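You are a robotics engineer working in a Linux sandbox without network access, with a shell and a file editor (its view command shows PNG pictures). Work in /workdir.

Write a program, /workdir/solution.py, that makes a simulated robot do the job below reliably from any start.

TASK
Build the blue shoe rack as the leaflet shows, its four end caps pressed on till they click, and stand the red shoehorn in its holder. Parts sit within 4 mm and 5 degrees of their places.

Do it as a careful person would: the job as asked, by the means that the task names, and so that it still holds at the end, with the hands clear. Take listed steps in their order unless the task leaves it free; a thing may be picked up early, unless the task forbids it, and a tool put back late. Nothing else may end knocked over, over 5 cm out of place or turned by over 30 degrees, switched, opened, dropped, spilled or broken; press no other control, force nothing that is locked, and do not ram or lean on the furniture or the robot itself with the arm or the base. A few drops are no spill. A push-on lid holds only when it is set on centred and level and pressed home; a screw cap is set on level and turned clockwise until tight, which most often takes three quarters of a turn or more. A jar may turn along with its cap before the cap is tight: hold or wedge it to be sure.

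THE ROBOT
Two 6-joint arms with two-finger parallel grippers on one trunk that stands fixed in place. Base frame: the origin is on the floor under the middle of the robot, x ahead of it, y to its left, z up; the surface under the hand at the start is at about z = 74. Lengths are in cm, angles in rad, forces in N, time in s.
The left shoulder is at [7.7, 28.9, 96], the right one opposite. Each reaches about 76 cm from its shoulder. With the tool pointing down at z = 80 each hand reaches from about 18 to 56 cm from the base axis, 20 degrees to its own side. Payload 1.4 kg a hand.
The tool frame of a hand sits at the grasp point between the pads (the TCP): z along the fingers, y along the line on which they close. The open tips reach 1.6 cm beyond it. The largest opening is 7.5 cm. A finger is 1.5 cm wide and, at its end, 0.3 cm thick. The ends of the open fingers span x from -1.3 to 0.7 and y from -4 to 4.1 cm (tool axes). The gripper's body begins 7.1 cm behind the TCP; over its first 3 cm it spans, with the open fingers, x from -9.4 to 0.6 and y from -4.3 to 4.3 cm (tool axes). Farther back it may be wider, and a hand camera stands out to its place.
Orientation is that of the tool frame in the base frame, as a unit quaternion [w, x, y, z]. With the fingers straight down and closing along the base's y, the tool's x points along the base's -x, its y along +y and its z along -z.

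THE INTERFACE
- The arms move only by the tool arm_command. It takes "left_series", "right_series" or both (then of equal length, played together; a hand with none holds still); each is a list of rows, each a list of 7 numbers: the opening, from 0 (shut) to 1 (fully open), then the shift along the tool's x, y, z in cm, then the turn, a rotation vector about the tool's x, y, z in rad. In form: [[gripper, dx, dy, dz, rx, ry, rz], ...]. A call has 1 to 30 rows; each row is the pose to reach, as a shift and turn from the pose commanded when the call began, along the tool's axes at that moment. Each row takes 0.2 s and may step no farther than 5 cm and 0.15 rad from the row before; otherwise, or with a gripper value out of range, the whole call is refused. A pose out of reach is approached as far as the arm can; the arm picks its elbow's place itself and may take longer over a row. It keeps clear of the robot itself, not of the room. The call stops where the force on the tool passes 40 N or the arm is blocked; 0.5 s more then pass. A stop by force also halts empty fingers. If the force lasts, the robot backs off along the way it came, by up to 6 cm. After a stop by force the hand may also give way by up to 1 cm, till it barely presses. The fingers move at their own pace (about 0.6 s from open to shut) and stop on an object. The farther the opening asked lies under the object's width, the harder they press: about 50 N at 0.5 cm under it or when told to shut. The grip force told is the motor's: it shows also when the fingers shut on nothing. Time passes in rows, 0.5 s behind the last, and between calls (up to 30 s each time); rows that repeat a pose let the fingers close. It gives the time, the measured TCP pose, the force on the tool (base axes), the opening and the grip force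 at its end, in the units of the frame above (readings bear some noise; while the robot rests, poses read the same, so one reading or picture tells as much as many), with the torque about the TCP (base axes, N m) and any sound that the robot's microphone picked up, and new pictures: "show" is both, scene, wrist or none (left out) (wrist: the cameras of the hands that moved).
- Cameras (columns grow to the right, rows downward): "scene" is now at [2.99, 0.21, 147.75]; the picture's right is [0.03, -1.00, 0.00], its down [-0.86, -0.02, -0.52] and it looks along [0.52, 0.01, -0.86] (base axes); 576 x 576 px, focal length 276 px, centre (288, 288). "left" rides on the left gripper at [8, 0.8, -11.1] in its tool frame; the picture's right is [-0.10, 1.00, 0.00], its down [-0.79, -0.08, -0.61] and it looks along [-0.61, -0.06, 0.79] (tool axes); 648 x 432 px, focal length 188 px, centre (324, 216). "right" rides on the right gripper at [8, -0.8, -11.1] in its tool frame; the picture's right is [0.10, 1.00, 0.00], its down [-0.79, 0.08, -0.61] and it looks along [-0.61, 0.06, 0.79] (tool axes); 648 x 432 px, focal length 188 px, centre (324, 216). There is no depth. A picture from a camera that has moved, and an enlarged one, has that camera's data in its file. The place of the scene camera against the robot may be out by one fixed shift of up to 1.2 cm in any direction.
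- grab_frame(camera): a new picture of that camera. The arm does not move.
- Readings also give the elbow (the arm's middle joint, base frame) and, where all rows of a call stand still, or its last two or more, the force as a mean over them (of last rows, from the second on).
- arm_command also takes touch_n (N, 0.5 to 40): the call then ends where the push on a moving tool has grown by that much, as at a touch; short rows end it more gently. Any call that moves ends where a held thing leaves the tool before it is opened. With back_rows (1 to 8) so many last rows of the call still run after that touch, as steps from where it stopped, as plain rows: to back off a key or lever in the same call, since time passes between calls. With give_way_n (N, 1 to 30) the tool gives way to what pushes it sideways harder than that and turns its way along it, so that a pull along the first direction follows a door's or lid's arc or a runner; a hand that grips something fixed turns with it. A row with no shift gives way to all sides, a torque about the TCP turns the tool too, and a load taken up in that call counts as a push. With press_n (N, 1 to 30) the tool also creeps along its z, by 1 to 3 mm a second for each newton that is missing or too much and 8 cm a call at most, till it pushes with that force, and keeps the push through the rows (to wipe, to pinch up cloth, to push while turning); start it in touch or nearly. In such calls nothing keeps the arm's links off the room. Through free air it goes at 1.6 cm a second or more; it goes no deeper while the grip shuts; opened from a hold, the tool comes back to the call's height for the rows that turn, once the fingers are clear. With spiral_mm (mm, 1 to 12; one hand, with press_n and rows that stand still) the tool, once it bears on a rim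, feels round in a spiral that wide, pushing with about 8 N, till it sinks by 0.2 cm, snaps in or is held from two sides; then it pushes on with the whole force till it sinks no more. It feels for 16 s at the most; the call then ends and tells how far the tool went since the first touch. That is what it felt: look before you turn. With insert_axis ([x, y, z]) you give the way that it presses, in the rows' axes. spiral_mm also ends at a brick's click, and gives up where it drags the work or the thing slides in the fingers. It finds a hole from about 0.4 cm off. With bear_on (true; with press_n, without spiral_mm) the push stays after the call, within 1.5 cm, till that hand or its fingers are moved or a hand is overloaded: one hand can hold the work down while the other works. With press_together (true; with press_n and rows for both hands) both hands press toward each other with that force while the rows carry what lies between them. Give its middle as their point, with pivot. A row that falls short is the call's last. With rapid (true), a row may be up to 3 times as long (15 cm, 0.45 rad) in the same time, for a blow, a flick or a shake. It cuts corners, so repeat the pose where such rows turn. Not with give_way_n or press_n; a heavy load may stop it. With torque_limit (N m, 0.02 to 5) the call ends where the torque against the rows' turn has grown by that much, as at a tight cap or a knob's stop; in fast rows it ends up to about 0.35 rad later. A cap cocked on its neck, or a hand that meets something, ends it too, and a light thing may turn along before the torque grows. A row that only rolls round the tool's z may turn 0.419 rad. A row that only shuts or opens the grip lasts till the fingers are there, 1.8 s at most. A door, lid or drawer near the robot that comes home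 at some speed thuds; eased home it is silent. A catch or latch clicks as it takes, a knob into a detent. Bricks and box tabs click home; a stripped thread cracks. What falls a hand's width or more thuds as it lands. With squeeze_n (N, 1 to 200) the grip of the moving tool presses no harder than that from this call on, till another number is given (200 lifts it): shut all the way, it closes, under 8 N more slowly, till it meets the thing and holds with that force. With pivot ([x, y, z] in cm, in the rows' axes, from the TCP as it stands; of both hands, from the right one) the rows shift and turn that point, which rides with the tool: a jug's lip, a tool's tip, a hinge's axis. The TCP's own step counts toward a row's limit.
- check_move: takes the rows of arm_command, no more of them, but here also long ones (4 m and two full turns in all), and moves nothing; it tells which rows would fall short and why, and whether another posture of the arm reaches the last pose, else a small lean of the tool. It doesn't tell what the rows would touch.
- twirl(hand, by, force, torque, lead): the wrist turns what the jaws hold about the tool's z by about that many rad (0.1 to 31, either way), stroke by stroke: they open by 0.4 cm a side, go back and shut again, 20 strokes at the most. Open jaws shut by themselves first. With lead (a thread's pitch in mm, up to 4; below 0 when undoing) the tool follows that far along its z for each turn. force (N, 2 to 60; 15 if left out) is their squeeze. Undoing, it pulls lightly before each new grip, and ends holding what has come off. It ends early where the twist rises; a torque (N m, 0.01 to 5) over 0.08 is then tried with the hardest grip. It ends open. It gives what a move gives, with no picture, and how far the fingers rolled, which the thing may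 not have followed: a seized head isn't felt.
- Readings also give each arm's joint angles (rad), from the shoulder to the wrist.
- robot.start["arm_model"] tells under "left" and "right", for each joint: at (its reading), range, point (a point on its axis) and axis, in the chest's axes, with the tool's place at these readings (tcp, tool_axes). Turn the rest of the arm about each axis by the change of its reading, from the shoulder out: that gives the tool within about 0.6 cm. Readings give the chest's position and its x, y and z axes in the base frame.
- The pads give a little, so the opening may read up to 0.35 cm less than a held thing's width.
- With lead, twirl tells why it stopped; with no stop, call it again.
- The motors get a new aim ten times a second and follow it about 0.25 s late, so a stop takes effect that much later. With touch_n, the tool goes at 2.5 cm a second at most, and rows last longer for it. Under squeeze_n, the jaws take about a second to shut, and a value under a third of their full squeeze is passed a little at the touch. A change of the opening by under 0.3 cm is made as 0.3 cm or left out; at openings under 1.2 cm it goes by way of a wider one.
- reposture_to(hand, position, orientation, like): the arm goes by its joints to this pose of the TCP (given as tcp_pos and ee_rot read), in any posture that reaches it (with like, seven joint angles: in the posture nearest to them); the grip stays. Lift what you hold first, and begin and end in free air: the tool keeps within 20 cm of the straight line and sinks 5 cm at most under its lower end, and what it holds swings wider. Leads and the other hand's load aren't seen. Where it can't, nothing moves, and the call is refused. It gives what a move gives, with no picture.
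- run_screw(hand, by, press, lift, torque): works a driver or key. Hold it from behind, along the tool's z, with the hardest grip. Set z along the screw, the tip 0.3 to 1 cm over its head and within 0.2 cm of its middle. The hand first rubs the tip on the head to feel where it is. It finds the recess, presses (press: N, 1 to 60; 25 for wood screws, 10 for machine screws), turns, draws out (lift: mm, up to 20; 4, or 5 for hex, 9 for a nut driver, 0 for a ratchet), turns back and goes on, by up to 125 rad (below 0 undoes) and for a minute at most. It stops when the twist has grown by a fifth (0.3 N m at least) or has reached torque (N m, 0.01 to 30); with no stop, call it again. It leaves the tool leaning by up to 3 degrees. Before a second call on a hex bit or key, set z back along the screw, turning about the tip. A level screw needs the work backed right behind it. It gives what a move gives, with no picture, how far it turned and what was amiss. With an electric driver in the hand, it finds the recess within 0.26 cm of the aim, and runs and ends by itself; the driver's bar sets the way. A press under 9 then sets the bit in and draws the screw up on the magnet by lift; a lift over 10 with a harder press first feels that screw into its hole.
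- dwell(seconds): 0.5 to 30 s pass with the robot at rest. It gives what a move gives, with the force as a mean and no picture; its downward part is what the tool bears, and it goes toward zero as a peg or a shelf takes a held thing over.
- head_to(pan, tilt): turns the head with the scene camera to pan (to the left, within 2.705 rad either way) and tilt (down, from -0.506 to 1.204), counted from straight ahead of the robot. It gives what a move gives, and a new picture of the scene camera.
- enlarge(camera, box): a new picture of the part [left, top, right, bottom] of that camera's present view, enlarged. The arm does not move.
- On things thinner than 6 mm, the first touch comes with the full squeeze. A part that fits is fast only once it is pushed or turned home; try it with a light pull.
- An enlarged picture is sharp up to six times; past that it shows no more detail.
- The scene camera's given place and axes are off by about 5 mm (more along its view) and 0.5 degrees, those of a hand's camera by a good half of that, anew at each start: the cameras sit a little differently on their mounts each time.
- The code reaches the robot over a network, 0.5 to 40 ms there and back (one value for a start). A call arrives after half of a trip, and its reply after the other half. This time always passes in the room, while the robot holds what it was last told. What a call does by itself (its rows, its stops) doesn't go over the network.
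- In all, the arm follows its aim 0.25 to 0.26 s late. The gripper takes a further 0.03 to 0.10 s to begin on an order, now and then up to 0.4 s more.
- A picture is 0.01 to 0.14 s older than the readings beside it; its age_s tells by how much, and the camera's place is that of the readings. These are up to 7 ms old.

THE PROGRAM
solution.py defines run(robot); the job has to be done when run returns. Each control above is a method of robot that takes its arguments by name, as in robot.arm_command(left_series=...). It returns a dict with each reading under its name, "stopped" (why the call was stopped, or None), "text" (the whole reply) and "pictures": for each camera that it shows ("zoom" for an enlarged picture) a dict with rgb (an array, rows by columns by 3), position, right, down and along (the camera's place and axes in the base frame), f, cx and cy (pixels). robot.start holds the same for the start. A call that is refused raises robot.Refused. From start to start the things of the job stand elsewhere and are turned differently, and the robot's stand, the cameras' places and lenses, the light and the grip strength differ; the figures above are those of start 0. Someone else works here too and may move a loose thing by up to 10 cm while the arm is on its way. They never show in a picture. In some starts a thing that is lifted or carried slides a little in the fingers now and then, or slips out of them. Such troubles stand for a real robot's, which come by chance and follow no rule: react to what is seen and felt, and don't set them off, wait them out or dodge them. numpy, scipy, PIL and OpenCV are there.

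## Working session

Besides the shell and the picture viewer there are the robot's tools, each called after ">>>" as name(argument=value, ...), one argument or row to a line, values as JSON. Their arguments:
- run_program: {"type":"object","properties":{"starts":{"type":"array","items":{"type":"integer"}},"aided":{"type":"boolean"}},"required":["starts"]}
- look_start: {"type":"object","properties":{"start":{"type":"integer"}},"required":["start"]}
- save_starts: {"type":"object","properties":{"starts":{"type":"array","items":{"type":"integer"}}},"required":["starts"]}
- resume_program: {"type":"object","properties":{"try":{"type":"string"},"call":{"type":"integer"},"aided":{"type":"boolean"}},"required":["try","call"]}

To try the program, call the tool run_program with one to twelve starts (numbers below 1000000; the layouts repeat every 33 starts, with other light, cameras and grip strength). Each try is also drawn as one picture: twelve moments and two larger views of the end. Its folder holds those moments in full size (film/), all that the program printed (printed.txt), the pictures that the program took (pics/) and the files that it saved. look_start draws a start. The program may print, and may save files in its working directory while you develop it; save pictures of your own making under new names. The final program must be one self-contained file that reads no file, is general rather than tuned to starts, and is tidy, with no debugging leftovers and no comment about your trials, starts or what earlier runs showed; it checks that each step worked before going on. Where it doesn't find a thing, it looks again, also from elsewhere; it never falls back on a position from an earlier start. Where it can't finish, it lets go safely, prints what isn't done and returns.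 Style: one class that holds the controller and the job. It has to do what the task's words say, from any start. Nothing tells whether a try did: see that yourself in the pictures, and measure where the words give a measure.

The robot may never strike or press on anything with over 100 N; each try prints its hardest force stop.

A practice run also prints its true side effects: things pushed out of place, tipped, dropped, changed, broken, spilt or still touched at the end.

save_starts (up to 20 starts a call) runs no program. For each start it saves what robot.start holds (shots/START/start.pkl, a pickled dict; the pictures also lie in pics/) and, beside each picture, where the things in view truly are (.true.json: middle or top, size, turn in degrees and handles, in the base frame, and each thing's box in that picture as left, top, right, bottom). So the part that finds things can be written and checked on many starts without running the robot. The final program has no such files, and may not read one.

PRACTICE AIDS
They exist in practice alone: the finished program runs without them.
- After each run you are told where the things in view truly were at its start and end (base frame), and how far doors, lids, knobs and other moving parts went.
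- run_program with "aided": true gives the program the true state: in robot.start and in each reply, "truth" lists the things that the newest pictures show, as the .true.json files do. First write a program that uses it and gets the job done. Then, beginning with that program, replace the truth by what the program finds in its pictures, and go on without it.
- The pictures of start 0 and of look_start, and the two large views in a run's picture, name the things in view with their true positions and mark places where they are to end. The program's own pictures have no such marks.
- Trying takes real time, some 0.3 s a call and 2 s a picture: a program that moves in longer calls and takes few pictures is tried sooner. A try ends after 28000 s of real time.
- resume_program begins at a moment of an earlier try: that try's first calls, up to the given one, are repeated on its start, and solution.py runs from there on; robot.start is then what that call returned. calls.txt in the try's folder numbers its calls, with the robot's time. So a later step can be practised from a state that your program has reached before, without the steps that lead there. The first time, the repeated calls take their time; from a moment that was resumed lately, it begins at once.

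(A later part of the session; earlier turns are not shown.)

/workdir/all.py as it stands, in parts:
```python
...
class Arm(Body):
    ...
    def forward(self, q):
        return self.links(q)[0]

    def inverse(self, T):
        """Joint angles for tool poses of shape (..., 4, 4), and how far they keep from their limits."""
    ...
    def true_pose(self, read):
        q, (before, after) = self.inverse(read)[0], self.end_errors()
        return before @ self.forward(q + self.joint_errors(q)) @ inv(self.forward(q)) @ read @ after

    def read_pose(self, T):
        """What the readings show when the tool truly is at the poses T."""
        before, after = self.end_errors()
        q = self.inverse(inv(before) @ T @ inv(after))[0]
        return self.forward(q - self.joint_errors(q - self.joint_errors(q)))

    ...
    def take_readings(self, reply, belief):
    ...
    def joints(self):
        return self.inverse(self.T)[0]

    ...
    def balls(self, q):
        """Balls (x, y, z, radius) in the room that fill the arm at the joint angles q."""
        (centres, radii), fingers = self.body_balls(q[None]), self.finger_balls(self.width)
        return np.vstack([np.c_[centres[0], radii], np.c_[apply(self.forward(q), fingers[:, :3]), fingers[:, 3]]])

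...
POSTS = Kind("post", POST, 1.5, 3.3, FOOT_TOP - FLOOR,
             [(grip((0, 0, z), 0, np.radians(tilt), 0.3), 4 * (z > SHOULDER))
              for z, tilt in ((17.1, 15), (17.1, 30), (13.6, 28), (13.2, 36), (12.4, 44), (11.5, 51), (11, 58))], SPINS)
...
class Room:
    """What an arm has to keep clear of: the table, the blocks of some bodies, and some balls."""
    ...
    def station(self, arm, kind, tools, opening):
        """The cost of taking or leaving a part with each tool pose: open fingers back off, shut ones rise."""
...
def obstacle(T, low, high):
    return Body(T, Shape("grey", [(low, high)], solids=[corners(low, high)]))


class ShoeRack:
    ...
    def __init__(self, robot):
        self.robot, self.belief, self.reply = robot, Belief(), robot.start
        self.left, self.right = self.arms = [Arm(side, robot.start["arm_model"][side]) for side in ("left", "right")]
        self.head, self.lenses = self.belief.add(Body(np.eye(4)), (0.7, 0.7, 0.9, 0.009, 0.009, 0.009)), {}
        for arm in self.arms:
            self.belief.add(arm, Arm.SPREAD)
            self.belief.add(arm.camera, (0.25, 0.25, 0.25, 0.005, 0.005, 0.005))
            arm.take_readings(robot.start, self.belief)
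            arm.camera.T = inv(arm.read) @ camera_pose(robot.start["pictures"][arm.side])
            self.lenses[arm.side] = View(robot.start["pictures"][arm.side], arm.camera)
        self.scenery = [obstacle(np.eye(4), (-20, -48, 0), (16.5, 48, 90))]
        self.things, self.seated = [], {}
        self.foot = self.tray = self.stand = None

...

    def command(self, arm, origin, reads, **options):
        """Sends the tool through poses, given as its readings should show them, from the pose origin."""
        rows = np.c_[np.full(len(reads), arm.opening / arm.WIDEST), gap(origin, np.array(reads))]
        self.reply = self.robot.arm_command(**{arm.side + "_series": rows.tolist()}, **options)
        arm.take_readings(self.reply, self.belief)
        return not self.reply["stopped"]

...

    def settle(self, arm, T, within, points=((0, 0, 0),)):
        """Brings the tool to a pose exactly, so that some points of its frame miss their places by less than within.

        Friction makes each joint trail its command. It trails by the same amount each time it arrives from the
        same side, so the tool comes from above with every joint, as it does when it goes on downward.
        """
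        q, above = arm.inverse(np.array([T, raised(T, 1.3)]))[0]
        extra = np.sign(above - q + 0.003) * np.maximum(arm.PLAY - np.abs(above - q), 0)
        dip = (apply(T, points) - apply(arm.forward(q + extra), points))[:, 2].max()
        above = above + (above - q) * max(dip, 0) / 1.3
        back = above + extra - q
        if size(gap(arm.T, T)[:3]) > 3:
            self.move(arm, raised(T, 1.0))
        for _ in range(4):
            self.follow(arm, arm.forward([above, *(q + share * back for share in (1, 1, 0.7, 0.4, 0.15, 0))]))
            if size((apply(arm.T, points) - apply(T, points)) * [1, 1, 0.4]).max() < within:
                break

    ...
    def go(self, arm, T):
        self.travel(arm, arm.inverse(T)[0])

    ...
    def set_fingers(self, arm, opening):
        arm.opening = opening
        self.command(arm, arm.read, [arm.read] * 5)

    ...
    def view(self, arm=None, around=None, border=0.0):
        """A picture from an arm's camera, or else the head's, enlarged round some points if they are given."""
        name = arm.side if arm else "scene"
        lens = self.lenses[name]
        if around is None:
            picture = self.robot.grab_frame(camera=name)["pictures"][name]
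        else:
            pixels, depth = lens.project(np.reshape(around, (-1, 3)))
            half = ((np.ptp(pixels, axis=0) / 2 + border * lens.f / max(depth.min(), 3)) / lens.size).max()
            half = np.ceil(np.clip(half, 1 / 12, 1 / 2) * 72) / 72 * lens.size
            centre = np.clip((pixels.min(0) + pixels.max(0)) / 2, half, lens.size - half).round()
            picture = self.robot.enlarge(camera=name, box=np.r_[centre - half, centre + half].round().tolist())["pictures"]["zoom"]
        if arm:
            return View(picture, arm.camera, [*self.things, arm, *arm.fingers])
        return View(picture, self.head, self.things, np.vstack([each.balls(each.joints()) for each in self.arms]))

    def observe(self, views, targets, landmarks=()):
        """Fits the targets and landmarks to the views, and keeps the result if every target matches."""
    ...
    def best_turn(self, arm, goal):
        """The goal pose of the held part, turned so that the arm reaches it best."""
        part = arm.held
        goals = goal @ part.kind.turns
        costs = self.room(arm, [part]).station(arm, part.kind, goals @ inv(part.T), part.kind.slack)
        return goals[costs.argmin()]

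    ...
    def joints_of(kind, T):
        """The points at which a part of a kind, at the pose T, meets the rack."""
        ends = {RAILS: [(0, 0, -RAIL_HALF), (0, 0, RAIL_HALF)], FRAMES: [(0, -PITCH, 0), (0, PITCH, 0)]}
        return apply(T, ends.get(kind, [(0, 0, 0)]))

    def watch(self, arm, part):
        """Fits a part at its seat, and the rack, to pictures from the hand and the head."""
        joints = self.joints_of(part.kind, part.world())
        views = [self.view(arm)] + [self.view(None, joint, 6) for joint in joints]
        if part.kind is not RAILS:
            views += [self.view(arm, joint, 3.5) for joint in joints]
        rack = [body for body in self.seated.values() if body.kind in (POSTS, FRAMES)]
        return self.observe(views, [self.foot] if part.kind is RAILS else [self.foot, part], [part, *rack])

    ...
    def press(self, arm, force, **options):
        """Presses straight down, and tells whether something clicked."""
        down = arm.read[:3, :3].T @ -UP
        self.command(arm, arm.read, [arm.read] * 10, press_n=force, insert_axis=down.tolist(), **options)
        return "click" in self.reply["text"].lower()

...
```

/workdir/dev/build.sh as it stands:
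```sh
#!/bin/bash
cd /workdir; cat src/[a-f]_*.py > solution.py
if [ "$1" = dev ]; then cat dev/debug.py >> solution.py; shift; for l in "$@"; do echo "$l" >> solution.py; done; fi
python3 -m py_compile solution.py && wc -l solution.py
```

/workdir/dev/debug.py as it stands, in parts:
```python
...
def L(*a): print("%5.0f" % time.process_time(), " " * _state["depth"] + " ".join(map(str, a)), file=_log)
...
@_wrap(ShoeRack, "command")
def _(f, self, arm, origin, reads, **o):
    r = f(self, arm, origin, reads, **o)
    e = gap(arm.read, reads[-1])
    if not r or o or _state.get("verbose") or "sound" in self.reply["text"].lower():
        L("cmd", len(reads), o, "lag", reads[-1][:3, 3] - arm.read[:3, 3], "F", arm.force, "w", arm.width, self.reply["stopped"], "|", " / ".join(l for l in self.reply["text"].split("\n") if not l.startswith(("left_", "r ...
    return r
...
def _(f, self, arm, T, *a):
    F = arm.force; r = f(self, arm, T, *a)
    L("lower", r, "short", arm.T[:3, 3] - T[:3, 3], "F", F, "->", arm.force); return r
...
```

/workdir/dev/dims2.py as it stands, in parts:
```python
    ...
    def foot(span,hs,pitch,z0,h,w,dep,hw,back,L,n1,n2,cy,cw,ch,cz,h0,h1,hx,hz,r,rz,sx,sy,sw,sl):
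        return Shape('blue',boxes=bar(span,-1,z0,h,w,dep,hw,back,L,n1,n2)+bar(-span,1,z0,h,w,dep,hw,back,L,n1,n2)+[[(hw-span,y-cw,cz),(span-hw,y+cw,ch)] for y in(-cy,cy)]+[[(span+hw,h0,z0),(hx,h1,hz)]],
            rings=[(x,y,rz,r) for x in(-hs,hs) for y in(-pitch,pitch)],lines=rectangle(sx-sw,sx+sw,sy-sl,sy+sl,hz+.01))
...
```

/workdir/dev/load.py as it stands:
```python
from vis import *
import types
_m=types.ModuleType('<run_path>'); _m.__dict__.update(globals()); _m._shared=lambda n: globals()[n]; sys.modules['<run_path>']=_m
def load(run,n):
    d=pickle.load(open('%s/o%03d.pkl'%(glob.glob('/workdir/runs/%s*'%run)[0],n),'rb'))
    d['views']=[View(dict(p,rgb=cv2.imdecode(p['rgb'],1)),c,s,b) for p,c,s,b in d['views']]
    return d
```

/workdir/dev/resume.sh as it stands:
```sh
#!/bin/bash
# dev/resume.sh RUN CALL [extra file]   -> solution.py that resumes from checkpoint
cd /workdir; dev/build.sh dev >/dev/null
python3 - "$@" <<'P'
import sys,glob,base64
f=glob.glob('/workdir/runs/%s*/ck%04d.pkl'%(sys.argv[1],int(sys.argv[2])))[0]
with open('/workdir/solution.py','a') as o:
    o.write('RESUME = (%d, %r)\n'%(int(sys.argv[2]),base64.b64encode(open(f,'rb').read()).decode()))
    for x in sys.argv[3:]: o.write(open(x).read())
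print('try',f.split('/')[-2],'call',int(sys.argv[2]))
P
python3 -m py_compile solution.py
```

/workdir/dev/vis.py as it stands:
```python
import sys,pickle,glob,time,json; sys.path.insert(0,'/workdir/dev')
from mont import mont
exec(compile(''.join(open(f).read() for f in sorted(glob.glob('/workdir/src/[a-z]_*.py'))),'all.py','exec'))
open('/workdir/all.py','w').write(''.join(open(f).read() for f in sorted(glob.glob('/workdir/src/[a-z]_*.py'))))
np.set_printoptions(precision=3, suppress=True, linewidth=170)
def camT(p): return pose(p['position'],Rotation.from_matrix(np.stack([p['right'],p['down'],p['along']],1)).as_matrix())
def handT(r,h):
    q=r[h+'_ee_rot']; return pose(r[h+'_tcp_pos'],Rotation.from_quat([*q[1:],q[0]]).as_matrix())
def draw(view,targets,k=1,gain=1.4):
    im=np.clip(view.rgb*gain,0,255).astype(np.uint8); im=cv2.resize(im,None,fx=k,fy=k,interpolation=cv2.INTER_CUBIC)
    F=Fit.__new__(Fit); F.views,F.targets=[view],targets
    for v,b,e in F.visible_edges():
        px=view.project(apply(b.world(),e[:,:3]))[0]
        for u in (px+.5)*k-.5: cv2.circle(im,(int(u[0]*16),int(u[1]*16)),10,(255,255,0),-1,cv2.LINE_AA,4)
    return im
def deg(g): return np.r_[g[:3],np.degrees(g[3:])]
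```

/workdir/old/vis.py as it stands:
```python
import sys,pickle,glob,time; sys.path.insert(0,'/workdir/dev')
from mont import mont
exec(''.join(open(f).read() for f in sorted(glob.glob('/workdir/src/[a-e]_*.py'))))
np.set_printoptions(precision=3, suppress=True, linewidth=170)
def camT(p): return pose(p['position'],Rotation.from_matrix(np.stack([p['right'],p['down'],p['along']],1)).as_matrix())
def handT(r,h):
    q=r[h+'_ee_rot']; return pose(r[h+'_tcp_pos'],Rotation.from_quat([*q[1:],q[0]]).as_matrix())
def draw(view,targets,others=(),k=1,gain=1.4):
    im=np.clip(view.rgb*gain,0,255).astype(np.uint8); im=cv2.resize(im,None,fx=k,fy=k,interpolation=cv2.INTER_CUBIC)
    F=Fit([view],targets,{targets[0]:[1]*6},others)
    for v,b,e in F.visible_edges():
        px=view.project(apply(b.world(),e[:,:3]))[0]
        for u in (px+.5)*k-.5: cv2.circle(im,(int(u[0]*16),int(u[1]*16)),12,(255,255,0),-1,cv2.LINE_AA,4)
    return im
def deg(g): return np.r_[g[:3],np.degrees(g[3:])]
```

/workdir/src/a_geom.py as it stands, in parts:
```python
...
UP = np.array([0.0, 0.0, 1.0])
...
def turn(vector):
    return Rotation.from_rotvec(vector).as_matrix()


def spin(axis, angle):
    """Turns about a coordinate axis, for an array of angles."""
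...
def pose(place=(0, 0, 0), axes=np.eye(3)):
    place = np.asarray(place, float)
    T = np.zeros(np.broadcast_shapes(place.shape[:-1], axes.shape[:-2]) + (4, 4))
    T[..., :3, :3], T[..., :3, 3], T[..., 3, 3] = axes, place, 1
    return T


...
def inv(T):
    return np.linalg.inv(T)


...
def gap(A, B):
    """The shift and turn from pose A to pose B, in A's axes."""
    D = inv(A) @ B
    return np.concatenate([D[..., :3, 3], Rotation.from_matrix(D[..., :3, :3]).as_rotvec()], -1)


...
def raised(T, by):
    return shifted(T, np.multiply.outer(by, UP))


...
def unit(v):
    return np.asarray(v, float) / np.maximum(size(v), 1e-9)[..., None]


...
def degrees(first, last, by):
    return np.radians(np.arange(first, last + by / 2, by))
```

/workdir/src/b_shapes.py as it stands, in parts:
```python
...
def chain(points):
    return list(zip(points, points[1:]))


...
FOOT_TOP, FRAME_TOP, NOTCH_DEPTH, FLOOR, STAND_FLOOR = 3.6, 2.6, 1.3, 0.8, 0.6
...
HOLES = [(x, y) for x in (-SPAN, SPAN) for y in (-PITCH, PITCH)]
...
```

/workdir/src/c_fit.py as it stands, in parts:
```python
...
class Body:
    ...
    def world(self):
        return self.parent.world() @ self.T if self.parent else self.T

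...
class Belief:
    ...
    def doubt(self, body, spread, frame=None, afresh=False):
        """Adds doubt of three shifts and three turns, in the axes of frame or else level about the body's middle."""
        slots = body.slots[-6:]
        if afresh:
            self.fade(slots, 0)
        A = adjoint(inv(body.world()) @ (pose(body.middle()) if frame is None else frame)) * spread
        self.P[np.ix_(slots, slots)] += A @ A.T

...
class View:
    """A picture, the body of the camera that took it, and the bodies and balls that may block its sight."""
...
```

View /workdir/pics/t.png

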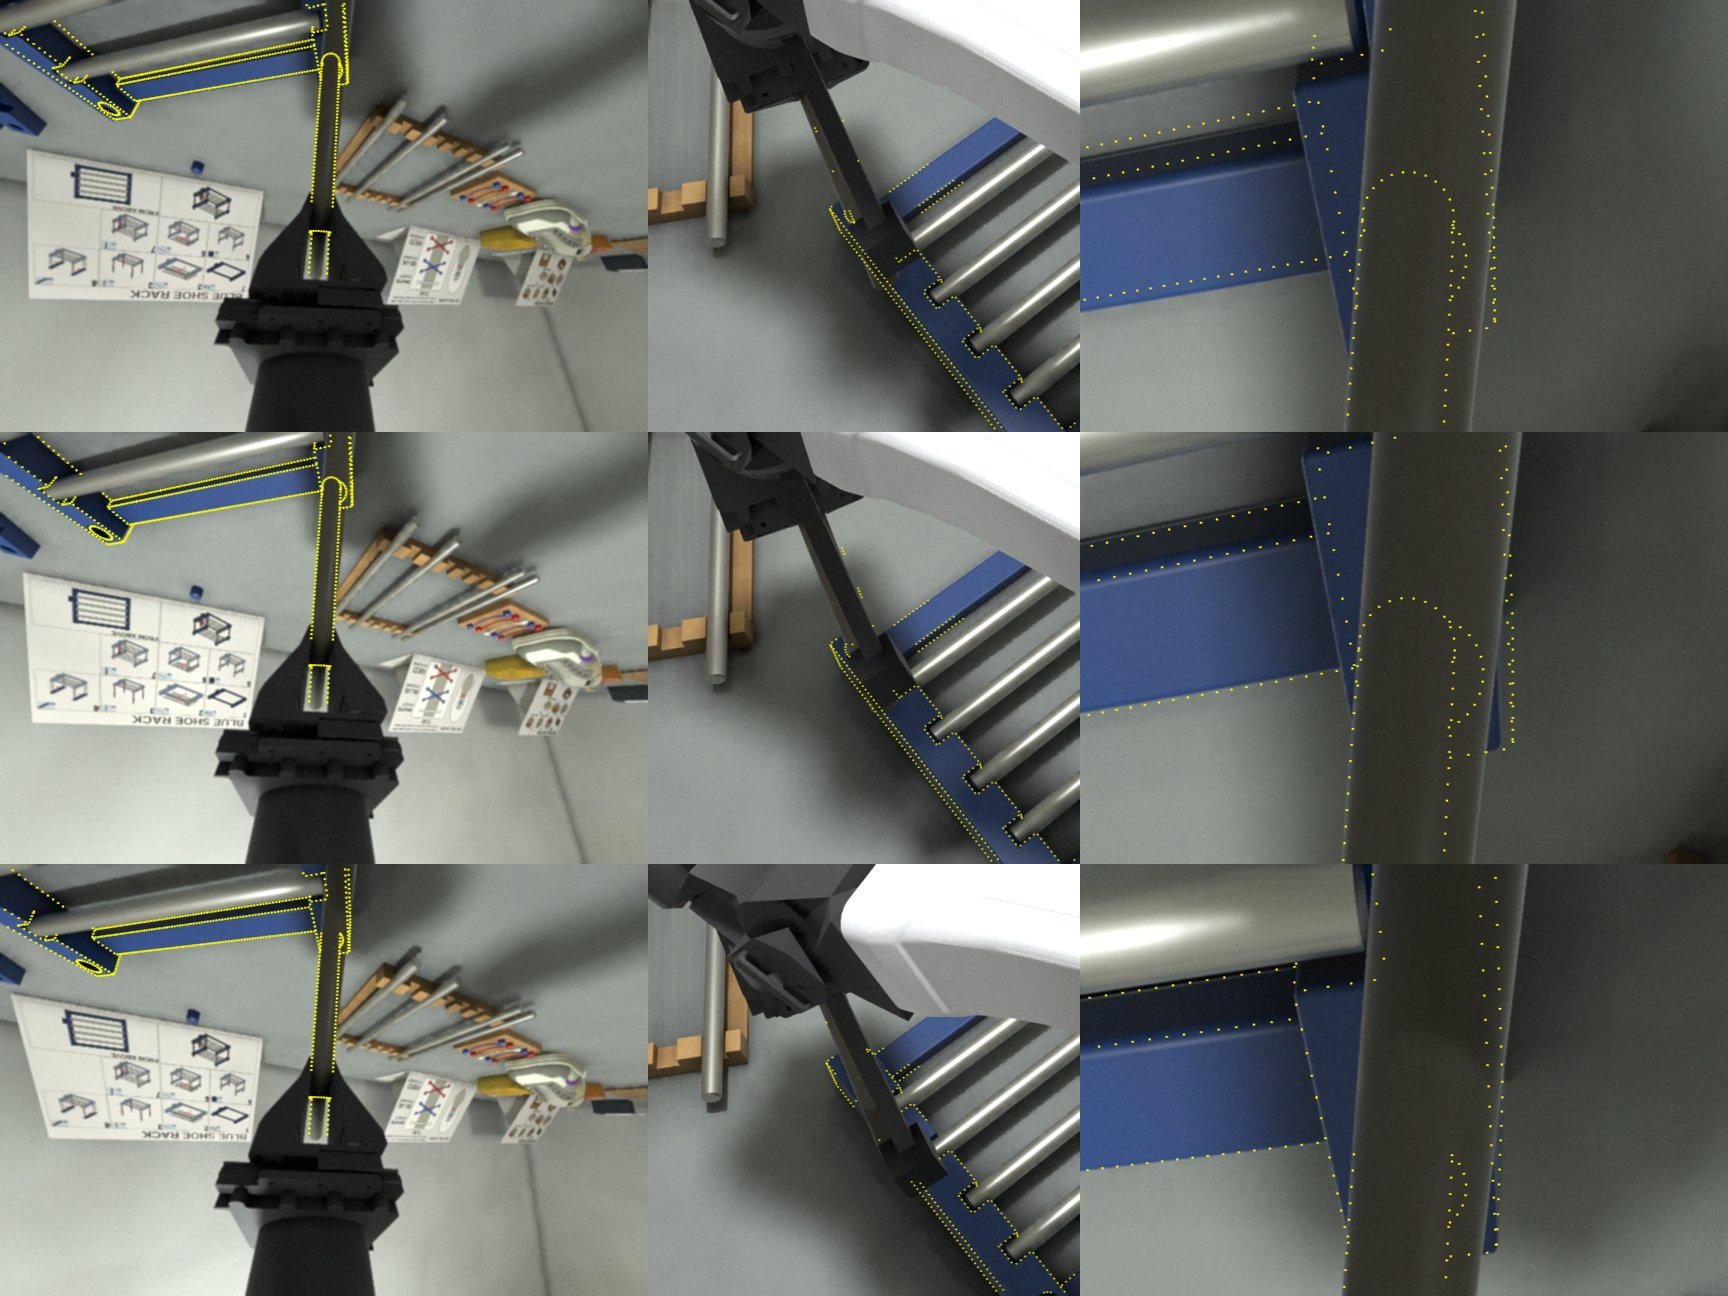

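```bash
cd /workdir; cat > dev/ed.py <<'E'
def sub(f,a,b,n=1):
    f={'A':'a_geom','B':'b_shapes','C':'c_fit','D':'d_kin','F':'e_find','P':'e_plan','J':'f_job'}.get(f,f)
    f='/workdir/src/%s.py'%f if '/' not in f else f
    s=open(f).read(); assert a in s,(f,a); assert n!=1 or s.count(a)==1,('ambiguous',a); open(f,'w').write(s.replace(a,b))
def between(f,a,b,new):
    f='/workdir/src/%s.py'%{'A':'a_geom','B':'b_shapes','C':'c_fit','D':'d_kin','F':'e_find','P':'e_plan','J':'f_job'}[f]
    s=open(f).read(); i=s.index(a); j=s.index(b,i); open(f,'w').write(s[:i]+new+s[j:])
E
cd dev; python3 - <<'E'
from ed import *
between('J','    def command(self','    def settle(self','''    def command(self, arm, reads, **options):
        """Sends the tool through poses, given as its readings should show them."""
        rows = np.c_[np.full(len(reads), arm.opening / arm.WIDEST), gap(arm.aim, np.array(reads))]
        self.reply = self.robot.arm_command(**{arm.side + "_series": rows.tolist()}, **options)
        arm.take_readings(self.reply, self.belief)
        arm.aim = arm.read if self.reply["stopped"] else reads[-1]
        return not self.reply["stopped"]

    def follow(self, arm, poses, touching=False):
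        """Sends the tool through true poses. In free air, the next move makes up for what it trails by at the end."""
        reads = [arm.aim]
        for read in arm.read_pose(np.array([*poses, poses[-1], poses[-1]])):
            reads += between(reads[-1], read, 4.0, 0.12)
        arrived = all(self.command(arm, reads[k:k + 24]) for k in range(1, len(reads), 24))
        if not touching:
            arm.aim = arm.read
        return arrived

    def move(self, arm, T, pace=1.5, touching=False):
        """Moves the tool straight to a pose, by pace cm a row."""
        return self.follow(arm, between(arm.true_pose(arm.aim), T, pace, 0.06), touching)

''')
sub('J','self.command(arm, arm.read, [arm.read] * 5)','self.command(arm, [arm.aim] * 5)')
sub('J','self.command(arm, arm.read, [arm.read] * 10,','self.command(arm, [arm.aim] * 10,')
sub('J','''            arm.take_readings(robot.start, self.belief)
''','''            arm.take_readings(robot.start, self.belief)
            arm.aim = arm.read
''')
sub('J','''        if arm:
            return View(picture, arm.camera, [*self.things, arm, *arm.fingers])
        return View(picture, self.head, self.things, np.vstack([each.balls(each.joints()) for each in self.arms]))
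''','''        balls = np.vstack([each.balls(each.joints()) for each in self.arms if each is not arm])
        return View(picture, lens.camera, self.things + ([arm, *arm.fingers] if arm else []), balls)
''')
sub('J','''        views = [self.view(arm)] + [self.view(None, joint, 6) for joint in joints]
''','''        views = [self.view(arm), self.view(self.arms[arm is self.left], joints, 12)]
        views += [self.view(None, joint, 6) for joint in joints]
''')
sub('/workdir/dev/debug.py','''def _(f, self, arm, origin, reads, **o):
    r = f(self, arm, origin, reads, **o)''','''def _(f, self, arm, reads, **o):
    r = f(self, arm, reads, **o)''')
E
python3 - <<'E'
from load import *
d=load('015_start4',43); arm=d['arms'][1]; part=arm.held; foot=d['things'][0]
room=Room([b for b in d['things'] if b is not part])
for hole in HOLES:
    goals=foot.T@pose((*hole,FLOOR))@POSTS.turns
    costs=room.station(arm,POSTS,goals@inv(part.T),2.5); k=costs.argmin(); M=raised(goals[k],3.3)
    T=M@inv(part.T); dd=unit(T[:3,2]*[1,1,0]); c=np.cross(UP,dd)
    print(hole,M[:3,3],'cost %.1f'%costs[k],'heading %.0f'%np.degrees(np.arctan2(dd[1],dd[0])),'q',arm.inverse(arm.read_pose(T))[0])
    for nm,v in (('up',0*dd),('fwd',dd),('back',-dd),('left',c),('right',-c)):
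        Tt=pose(M[:3,3],turn(np.cross(UP,v)*.17)@M[:3,:3])@inv(part.T)
        q,m=arm.inverse(arm.read_pose(Tt)); print('   ',nm,'margin %.2f'%m,q)
print(arm.low,arm.high)
E
```

```text
(-13.5, -9.8) [21.867  5.108 78.1  ] cost 0.6 heading -5 q [1.331 0.353 1.696 0.97  2.181 1.432]
    up margin 0.57 [1.331 0.353 1.696 0.97  2.181 1.432]
    fwd margin 0.56 [1.198 0.383 1.629 0.98  1.997 1.304]
    back margin 0.47 [1.466 0.375 1.725 1.01  2.362 1.591]
    left margin 0.28 [1.35  0.598 1.344 1.259 2.207 1.453]
    right margin 0.65 [1.307 0.136 2.001 0.7   2.148 1.411]
(-13.5, 9.8) [36.884 17.705 78.1  ] cost 0.6 heading 25 q [1.075 0.863 0.918 0.812 1.907 0.593]
    up margin 0.43 [1.075 0.863 0.918 0.812 1.907 0.593]
    fwd margin -0.25 [1.02  1.207 0.242 1.283 1.795 0.588]
    back margin 0.88 [1.136 0.649 1.372 0.433 2.028 0.583]
    left margin -0.25 [1.149 1.219 0.242 1.239 2.06  0.597]
    right margin 0.75 [0.991 0.696 1.242 0.561 1.742 0.603]
(13.5, -9.8) [ 39.22  -15.577  78.1  ] cost 0.6 heading -35 q [0.588 0.177 1.935 0.758 2.14  1.169]
    up margin 0.78 [0.588 0.177 1.935 0.758 2.14  1.169]
    fwd margin 0.71 [0.452 0.255 1.808 0.83  1.955 1.065]
    back margin 0.76 [0.735 0.149 2.029 0.723 2.335 1.298]
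    left margin 0.53 [0.637 0.397 1.652 1.008 2.206 1.215]
    right margin 0.86 [ 0.522 -0.026  2.193  0.523  2.053  1.126]
(13.5, 9.8) [54.236 -2.98  78.1  ] cost 0.6 heading -5 q [0.592 0.781 1.063 0.763 1.929 0.629]
    up margin 0.57 [0.592 0.781 1.063 0.763 1.929 0.629]
    fwd margin -0.25 [0.532 1.197 0.242 1.302 1.811 0.621]
    back margin 0.97 [0.658 0.596 1.457 0.421 2.058 0.623]
    left margin 0.06 [0.666 1.062 0.546 1.114 2.078 0.638]
    right margin 0.87 [0.507 0.624 1.362 0.521 1.768 0.635]
[-2.583 -1.536  0.035 -1.536  0.035 -2.059] [3.019 2.059 3.054 1.536 3.107 2.059]
```

```bash
cd /workdir; cat > dev/e_post.py <<'E'
def BODY(job):
    job.left, job.right = job.arms; job.head = job.belief.bodies[0]; job.lenses = {}; job.foot = job.things[0]; job.seated = {}
    job.scenery = [obstacle(np.eye(4), (-20, -48, 0), (16.5, 48, 90))]
    for name, cam in (("scene", job.head), ("left", job.left.camera), ("right", job.right.camera)):
        job.lenses[name] = View(job.robot.grab_frame(camera=name)["pictures"][name], cam)
    arm = job.right; job.reply = job.robot.dwell(seconds=0.5)
    for a in job.arms: a.take_readings(job.reply, job.belief); a.aim = a.read
    part = arm.held; kind = part.kind
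    job.belief.doubt(job.foot, (0.2, 0.2, 0.2, 0, 0, 0.01))
    S = types.SimpleNamespace()
    def at(h, slide, lean, off=(0, 0)):
        M = raised(job.foot.T @ S.seat, kind.depth)
        return pose(M[:3, 3] + h * UP + (slide + off[0]) * S.d + off[1] * S.c, turn(S.c * lean) @ M[:3, :3])
    def look(tag, k=0.5):
        job.belief.doubt(part, job.SLID * [0.3, 0.5, 0.3, 0.5, k, 0.5], arm.T); job.belief.doubt(job.foot, job.NUDGED); f0 = job.foot.T; g0 = part.T
        ok = job.watch(arm, part)
        if not ok: job.belief.doubt(part, job.SLID * 4, arm.T); ok = job.watch(arm, part)
        W = part.world(); e = W[:3, 3] - at(0, 0, 0)[:3, 3]
        L("##", tag, ok, "tip along %.2f cross %.2f up %.2f lean %.3f %.3f" % (e @ S.d, e @ S.c, e[2], W[:3, 2] @ S.d, W[:3, 2] @ S.c), "pivot", gap(inv(g0), inv(part.T))[[0, 2, 3, 4]] * [1, 1, 10, 10], "foot", gap(f0, job.foot.T)[[0, 1, 5]], "F", arm.force)
        assert ok
        return e[2]
    def play(keys, off):
        poses = []
        for a, b in chain(keys):
            poses += [at(*(np.array(a) + (np.array(b) - a) * s), off) @ inv(part.T) for s in (0.25, 0.5, 0.75, 1)]
        job.follow(arm, poses, True); e = arm.T[:3, 3] - poses[-1][:3, 3]; L("   lag along %.2f cross %.2f up %.2f" % (e @ S.d, e @ S.c, e[2]))
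    trials = [(1, -90, 0.17, (0, 0), 1), (1, -90, 0.17, (0, 0.25), 0), (1, -90, 0.17, (0, -0.25), 0), (1, -90, 0.17, (0.2, 0.1), 0), (1, 180, 0.17, (0, 0.2), 0), (1, 180, 0.17, (0, -0.2), 0),
              (2, -90, 0.17, (0, 0.25), 0), (2, 90, 0.17, (0, 0.25), 0), (2, 90, 0.17, (0, -0.25), 0), (2, 0, 0.17, (0, 0.25), 0), (2, 0, 0.17, (0, -0.25), 0),
              (2, 0, 0.0, (0, 0), 0), (2, 0, 0.0, (0, 0), 0), (2, -90, 0.17, (0, 0), 0)]
    hole = None
    for n, (k, way, th, off, slow) in enumerate(trials):
        L("## TRIAL", k, way, th, off)
        if k != hole:
            S.seat = inv(job.foot.T) @ job.best_turn(arm, job.foot.T @ pose((*HOLES[k], FLOOR)))
            if hole is not None: job.go(arm, raised(job.foot.T @ S.seat, kind.rise) @ inv(part.T))
        S.d = spin(2, np.radians(way)) @ unit(arm.T[:3, 2] * [1, 1, 0]); S.c = np.cross(UP, S.d)
        S.d = spin(2, np.radians(way)) @ unit((job.foot.T @ S.seat @ inv(part.T))[:3, 2] * [1, 1, 0]); S.c = np.cross(UP, S.d)
        if k != hole: look("start"); hole = k
        s = np.sign(th)
        keys = [(0.55, -0.3 * s, th), (-0.3, -0.3 * s, th), (-0.6, 0.3 * s, th), (-1.0, 0.15 * s, th / 2), (-1.5, 0, 0)]
        if min(arm.inverse(arm.read_pose(at(*key, off) @ inv(part.T)))[1] for key in keys) < 0.1: L("## skip"); continue
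        job.move(arm, at(1.8, -0.3 * s, th, off) @ inv(part.T))
        job.settle(arm, at(*keys[0], off) @ inv(part.T), 0.15, job.joints_of(kind, part.T))
        look("hover")
        if slow:
            for pair in chain(keys): play(list(pair), off); h = look("key", 1.5)
        else:
            play(keys, off); h = look("end", 2)
        if n < len(trials) - 1:
            job.move(arm, raised(arm.T, 2.2 - h), 0.6)
    job.set_fingers(arm, 2.3); job.belief.doubt(part, (0.3, 0.3, 1.0, 0.02, 0.02, 0)); look("released")
E
dev/resume.sh 015_start4 195 dev/e_post.py
```

```text
try 015_start4 call 195
```

>>> resume_program(
  try="015_start4",
  call=195,
  aided=true,
)

```text
start 4: the program ran to its end; ended at 477 s after 132 calls; force stops 0; side effects: none; picture: runs/017_start4/film.png
truly, at the start (base frame, cm): blue rack foot middle [42.8, 6.9, 75.8], turned -95.0 degrees; steel rail middle [43.7, 51.1, 76.0], turned 10.0 degrees; steel rail middle [44.2, 48.1, 76.0], turned 10.0 degrees; steel rail middle [44.7, 45.0, 76.0], turned 10.0 degrees; steel rail middle [45.3, 41.9, 76.0], turned 10.0 degrees; steel rail middle [45.8, 38.9, 76.0], turned 10.0 degrees; steel rail middle [46.3, 35.8, 76.0], turned 10.0 degrees; steel rail middle [46.9, 32.8, 76.0], turned 10.0 degrees; steel rail middle [47.4, 29.7, 76.0], turned 10.0 degrees; grey rack post middle [50.4, -25.6, 84.1], turned -81.0 degrees; grey rack post middle [55.1, -24.9, 84.1], turned -81.0 degrees; grey rack post middle [59.7, -24.2, 84.1], turned -81.0 degrees; grey rack post middle [64.4, -23.5, 84.1], turned -81.0 degrees; blue side frame middle [61.5, -39.2, 75.3], turned -76.0 degrees; blue side frame middle [56.1, -16.7, 75.3], turned 95.0 degrees; red shoehorn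 middle [45.9, -26.8, 82.1], turned -81.0 degrees
truly, at the end (base frame, cm): blue rack foot middle [37.7, 0.8, 75.8], turned -49.0 degrees; steel rail middle [43.7, 51.0, 76.0], turned 10.0 degrees; steel rail middle [44.2, 48.0, 76.0], turned 10.0 degrees; steel rail middle [38.6, 2.9, 77.0], turned -49.0 degrees; steel rail middle [35.6, 0.2, 76.9], turned -49.0 degrees; steel rail middle [32.5, -2.4, 76.9], turned -49.0 degrees; steel rail middle [46.3, 35.8, 76.0], turned 10.0 degrees; steel rail middle [41.6, 5.4, 76.9], turned -49.0 degrees; steel rail middle [47.4, 29.7, 76.0], turned 10.0 degrees; grey rack post middle [44.7, -22.2, 78.0], turned -138.0 degrees; grey rack post middle [55.1, -24.9, 84.1], turned -81.0 degrees; grey rack post middle [59.7, -24.2, 84.1], turned -81.0 degrees; grey rack post middle [64.4, -23.5, 84.1], turned -81.0 degrees; blue side frame middle [61.5, -39.2, 75.3], turned -76.0 degrees; blue side frame middle [56.1, -16.7, 75.3], turned 95.0 degrees; red shoehorn middle [45.9, -26.8, 82.1], turned -81.0 degrees
Traceback (most recent call last):
  File "solution.py", line 1648, in run
    try: (_resumed if RESUME else _run)(_Robot(robot))
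         ~~~~~~~~~~~~~~~~~~~~~~~~~~~~~~^^^^^^^^^^^^^^^
  File "solution.py", line 1644, in _resumed
    BODY(job)
    ~~~~^^^^^
  File "solution.py", line 1703, in BODY
    job.set_fingers(arm, 2.3); job.belief.doubt(part, (0.3, 0.3, 1.0, 0.02, 0.02, 0)); look("released")
                                                                                       ~~~~^^^^^^^^^^^^
  File "solution.py", line 1672, in look
    assert ok
           ^^
AssertionError
```

```bash
cd /workdir; grep -E "##|lag|settle|Trace|Error" runs/017_start4/log.txt | cut -c1-200
```

```text
    1 ## TRIAL 1 -90 0.17 (0, 0)
    1 ## start True tip along -0.13 cross -0.77 up 2.26 lean 0.003 0.015 pivot [ 0.07 -0.18 -0.01 -0.05] foot [-0.01 -0.06 -0.  ] F [-3.8 -8.6 -3.3]
    1 settle x4 [-0.04  0.06  0.12]
    1 ## hover True tip along -0.46 cross -0.07 up 0.75 lean 0.168 0.004 pivot [ 0.06 -0.04 -0.01 -0.04] foot [0.03 0.03 0.  ] F [-0.1  0.1  1.5]
    1    lag along 0.06 cross 0.03 up 0.25
    4 ## key True tip along -0.25 cross -0.10 up 0.01 lean 0.167 0.013 pivot [ 0.02 -0.01 -0.   -0.17] foot [-0.   -0.03 -0.  ] F [-1.  -1.7  8.1]
    4    lag along -0.26 cross 0.40 up 0.53
    6 ## key True tip along -0.27 cross -0.07 up 0.00 lean 0.186 0.035 pivot [ 0.03 -0.03  0.   -0.45] foot [0.02 0.02 0.  ] F [-0.1  0.8  9.4]
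    6    lag along -0.33 cross 0.51 up 0.90
    8 ## key True tip along -0.28 cross 0.02 up 0.03 lean 0.105 0.046 pivot [ 0.05  0.   -0.02 -0.73] foot [-0.07  0.02  0.  ] F [-2.9 -7.1  8.6]
    8    lag along -0.13 cross 0.98 up 1.48
   10 ## key True tip along -0.34 cross 1.04 up 0.13 lean 0.019 0.000 pivot [ 0.03  0.07  0.02 -0.65] foot [ 0.    0.01 -0.  ] F [-3.8 -7.9 10.2]
   10 ## TRIAL 1 -90 0.17 (0, 0.25)
   10 settle x2 [0.1  0.08 0.02]
   12 ## hover True tip along -0.48 cross -0.64 up 0.37 lean 0.166 0.051 pivot [-0.01  0.02 -0.01 -0.52] foot [ 0.06 -0.02 -0.  ] F [-1.4 -0.4  1.7]
   12    lag along -0.48 cross 0.83 up 1.50
   13 ## end True tip along -0.59 cross -0.21 up -0.04 lean 0.019 0.106 pivot [-0.11 -0.08  0.02 -1.6 ] foot [-0.05  0.05  0.01] F [-4.  -6.5  7. ]
   13 ## TRIAL 1 -90 0.17 (0, -0.25)
   13 settle x2 [ 0.02 -0.04 -0.02]
   16 ## hover True tip along -0.44 cross -0.92 up 0.56 lean 0.169 0.034 pivot [ 0.11  0.11 -0.01 -0.33] foot [ 0.05 -0.06 -0.01] F [-0.9 -0.2  2. ]
   16    lag along -0.43 cross 0.62 up 1.53
   16 ## end True tip along -0.73 cross -0.37 up 0.05 lean 0.021 0.056 pivot [-0.   -0.01 -0.   -1.08] foot [-0.01  0.01  0.  ] F [-3.6 -6.5  7.6]
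   16 ## TRIAL 1 -90 0.17 (0.2, 0.1)
   16 settle x3 [ 0.1  -0.03  0.02]
   17 ## hover True tip along -0.08 cross 0.10 up 0.56 lean 0.167 0.003 pivot [ 0.05  0.04  0.   -0.03] foot [-0. -0.  0.] F [-0.3  0.3  3. ]
   17    lag along -0.19 cross 0.52 up 0.98
   18 ## end True tip along -0.09 cross -0.26 up -0.51 lean 0.018 0.069 pivot [-0.01  0.02 -0.01 -1.09] foot [-0.11  0.01  0.  ] F [-0.7 -5.   3.3]
   18 ## TRIAL 1 180 0.17 (0, 0.2)
   18 settle x2 [-0.01 -0.14  0.02]
   18 ## hover True tip along -0.32 cross 0.07 up 0.60 lean 0.165 -0.006 pivot [0.04 0.05 0.   0.01] foot [ 0.23 -0.11  0.01] F [ 0.6 -0.1  1.3]
   18    lag along -0.57 cross -0.05 up 1.59
   18 ## end True tip along -0.51 cross -0.13 up 0.09 lean 0.006 0.019 pivot [-0.04  0.09  0.   -0.63] foot [-0.04  0.01 -0.  ] F [-3.9 -3.7  6.3]
   18 ## TRIAL 1 180 0.17 (0, -0.2)
   18 settle x2 [-0.05 -0.    0.05]
   18 ## hover True tip along -0.11 cross -0.33 up 0.53 lean 0.160 0.003 pivot [-0.01  0.03  0.   -0.04] foot [ 0.02 -0.    0.  ] F [-2.2 -4.8  2.6]
   18    lag along -0.47 cross -0.03 up 1.64
   18 ## end True tip along -0.48 cross -0.45 up 0.13 lean 0.006 0.016 pivot [-0.01  0.04 -0.   -0.59] foot [ 0.01  0.01 -0.  ] F [-2.3 -1.9  3.5]
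   18 ## TRIAL 2 -90 0.17 (0, 0.25)
   20 ## start True tip along -0.53 cross -0.04 up 1.99 lean 0.003 0.003 pivot [ 0.02 -0.02  0.    0.09] foot [-0.1  -0.04 -0.  ] F [ 0.2 -3.  -1.2]
   20 settle x2 [0.   0.11 0.02]
   22 ## hover True tip along -0.41 cross 0.15 up 0.63 lean 0.168 0.004 pivot [ 0.02 -0.    0.   -0.05] foot [0.01 0.   0.  ] F [-1.5 -4.2  1.1]
   22    lag along 0.17 cross 0.36 up 1.17
   23 ## end True tip along -0.18 cross 0.26 up -0.10 lean 0.024 0.022 pivot [-0.07  0.11  0.   -0.82] foot [ 0. -0. -0.] F [-1.9 -0.4 10.3]
   23 ## TRIAL 2 90 0.17 (0, 0.25)
   23 ## skip
   23 ## TRIAL 2 90 0.17 (0, -0.25)
   23 ## skip
   23 ## TRIAL 2 0 0.17 (0, 0.25)
   23 ## skip
   23 ## TRIAL 2 0 0.17 (0, -0.25)
   23 ## skip
   23 ## TRIAL 2 0 0.0 (0, 0)
   23 ## skip
   23 ## TRIAL 2 0 0.0 (0, 0)
   23 ## skip
   23 ## TRIAL 2 -90 0.17 (0, 0)
   23 ## skip
   26 ## released False tip along -0.20 cross 0.12 up 1.82 lean 0.022 0.035 pivot [ 0.  0. -0.  0.] foot [ 0.  0. -0.] F [ 0.2  1.4 -2.5]
   26 Traceback (most recent call last):
AssertionError
```

```bash
cd /workdir; cat > dev/e_rep.py <<'E'
def BODY(job):
    job.left, job.right = job.arms; job.head = job.belief.bodies[0]; job.lenses = {}; job.foot = job.things[0]; job.seated = {}
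    job.scenery = [obstacle(np.eye(4), (-20, -48, 0), (16.5, 48, 90))]
    arm = job.right; job.reply = job.robot.dwell(seconds=0.5)
    for a in job.arms: a.take_readings(job.reply, job.belief); a.aim = a.read
    part = arm.held; kind = part.kind; data = []
    for k in (1, 2):
        seat = job.best_turn(arm, job.foot.T @ pose((*HOLES[k], FLOOR)))
        T = raised(seat, kind.rise) @ inv(part.T)
        if k == 2: job.go(arm, T)
        job.settle(arm, T, 0.1)
        d = unit(T[:3, 2] * [1, 1, 0]); c = np.cross(UP, d); tip0 = (T @ part.T)[:3, 3]
        q, above = arm.inverse(np.array([T, raised(T, 1.3)]))[0]
        L("## posture", q, "natural", (above - q) * 1000)
        def rec(tag):
            e = (arm.T @ part.T)[:3, 3] - tip0; j = np.array(job.reply["right_joint angles"]); data.append((k, tag, e @ d, e @ c, e[2], j, arm.aim, arm.read))
            L("##", k, tag, "along %.2f cross %.2f up %.2f" % (e @ d, e @ c, e[2]), "joint lag", 1000 * (arm.inverse(arm.read)[0] - arm.inverse(arm.aim)[0]).round(4))
        for name, play, shares in (("fast", 1, (1, 1, 0.7, 0.4, 0.15, 0)), ("slow", 1.3, (1, 1, .8, .6, .45, .32, .22, .14, .08, .04, 0)), ("brisk", 1.5, (1, 1, 0))):
            extra = np.sign(above - q + 0.003) * np.maximum(play * arm.PLAY - np.abs(above - q), 0); back = above + extra - q
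            for n in range(6):
                job.follow(arm, arm.forward([above, *(q + s * back for s in shares)]), True); rec(name)
                if n % 2:
                    job.follow(arm, [raised(T, -0.15), raised(T, -0.3)], True); rec("   on 0.3")
                    if n == 5: job.follow(arm, [raised(T, -0.45), raised(T, -0.6)], True); rec("   on 0.6"); job.follow(arm, [raised(T, -0.6)] * 8, True); rec("   wait")
        for n in range(8):
            job.follow(arm, [raised(T, -0.2 * n - 0.1), raised(T, -0.2 * n - 0.2)] if n else arm.forward([above, *(q + s * back for s in (1, 1, 0.7, 0.4, 0.15, 0))]), True); rec("steps")
        job.move(arm, T)
    pickle.dump(data, open("rep.pkl", "wb"))
E
dev/resume.sh 015_start4 195 dev/e_rep.py
```

```text
try 015_start4 call 195
```

>>> resume_program(
  try="015_start4",
  call=195,
)

```text
start 4: the program ran to its end; ended at 529 s after 94 calls; force stops 0; side effects: rack post is still touched; picture: runs/018_start4/film.png
truly, at the start (base frame, cm): blue rack foot middle [42.8, 6.9, 75.8], turned -95.0 degrees; steel rail middle [43.7, 51.1, 76.0], turned 10.0 degrees; steel rail middle [44.2, 48.1, 76.0], turned 10.0 degrees; steel rail middle [44.7, 45.0, 76.0], turned 10.0 degrees; steel rail middle [45.3, 41.9, 76.0], turned 10.0 degrees; steel rail middle [45.8, 38.9, 76.0], turned 10.0 degrees; steel rail middle [46.3, 35.8, 76.0], turned 10.0 degrees; steel rail middle [46.9, 32.8, 76.0], turned 10.0 degrees; steel rail middle [47.4, 29.7, 76.0], turned 10.0 degrees; grey rack post middle [50.4, -25.6, 84.1], turned -81.0 degrees; grey rack post middle [55.1, -24.9, 84.1], turned -81.0 degrees; grey rack post middle [59.7, -24.2, 84.1], turned -81.0 degrees; grey rack post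 middle [64.4, -23.5, 84.1], turned -81.0 degrees; blue side frame middle [61.5, -39.2, 75.3], turned -76.0 degrees; blue side frame middle [56.1, -16.7, 75.3], turned 95.0 degrees; red shoehorn middle [45.9, -26.8, 82.1], turned -81.0 degrees
truly, at the end (base frame, cm): blue rack foot middle [37.8, 0.8, 75.8], turned -50.0 degrees; steel rail middle [43.7, 51.0, 76.0], turned 10.0 degrees; steel rail middle [44.2, 48.0, 76.0], turned 10.0 degrees; steel rail middle [38.7, 2.9, 76.9], turned -50.0 degrees; steel rail middle [35.7, 0.2, 76.9], turned -50.0 degrees; steel rail middle [32.6, -2.3, 76.9], turned -50.0 degrees; steel rail middle [46.3, 35.8, 76.0], turned 10.0 degrees; steel rail middle [41.7, 5.4, 76.9], turned -50.0 degrees; steel rail middle [47.4, 29.7, 76.0], turned 10.0 degrees; grey rack post middle [38.7, -15.0, 88.9], turned -140.0 degrees; grey rack post middle [55.1, -24.9, 84.1], turned -81.0 degrees; grey rack post middle [59.7, -24.2, 84.1], turned -81.0 degrees; grey rack post middle [64.4, -23.5, 84.1], turned -81.0 degrees; blue side frame middle [61.5, -39.2, 75.3], turned -76.0 degrees; blue side frame middle [56.1, -16.7, 75.3], turned 95.0 degrees; red shoehorn middle [45.9, -26.8, 82.1], turned -81.0 degrees
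```

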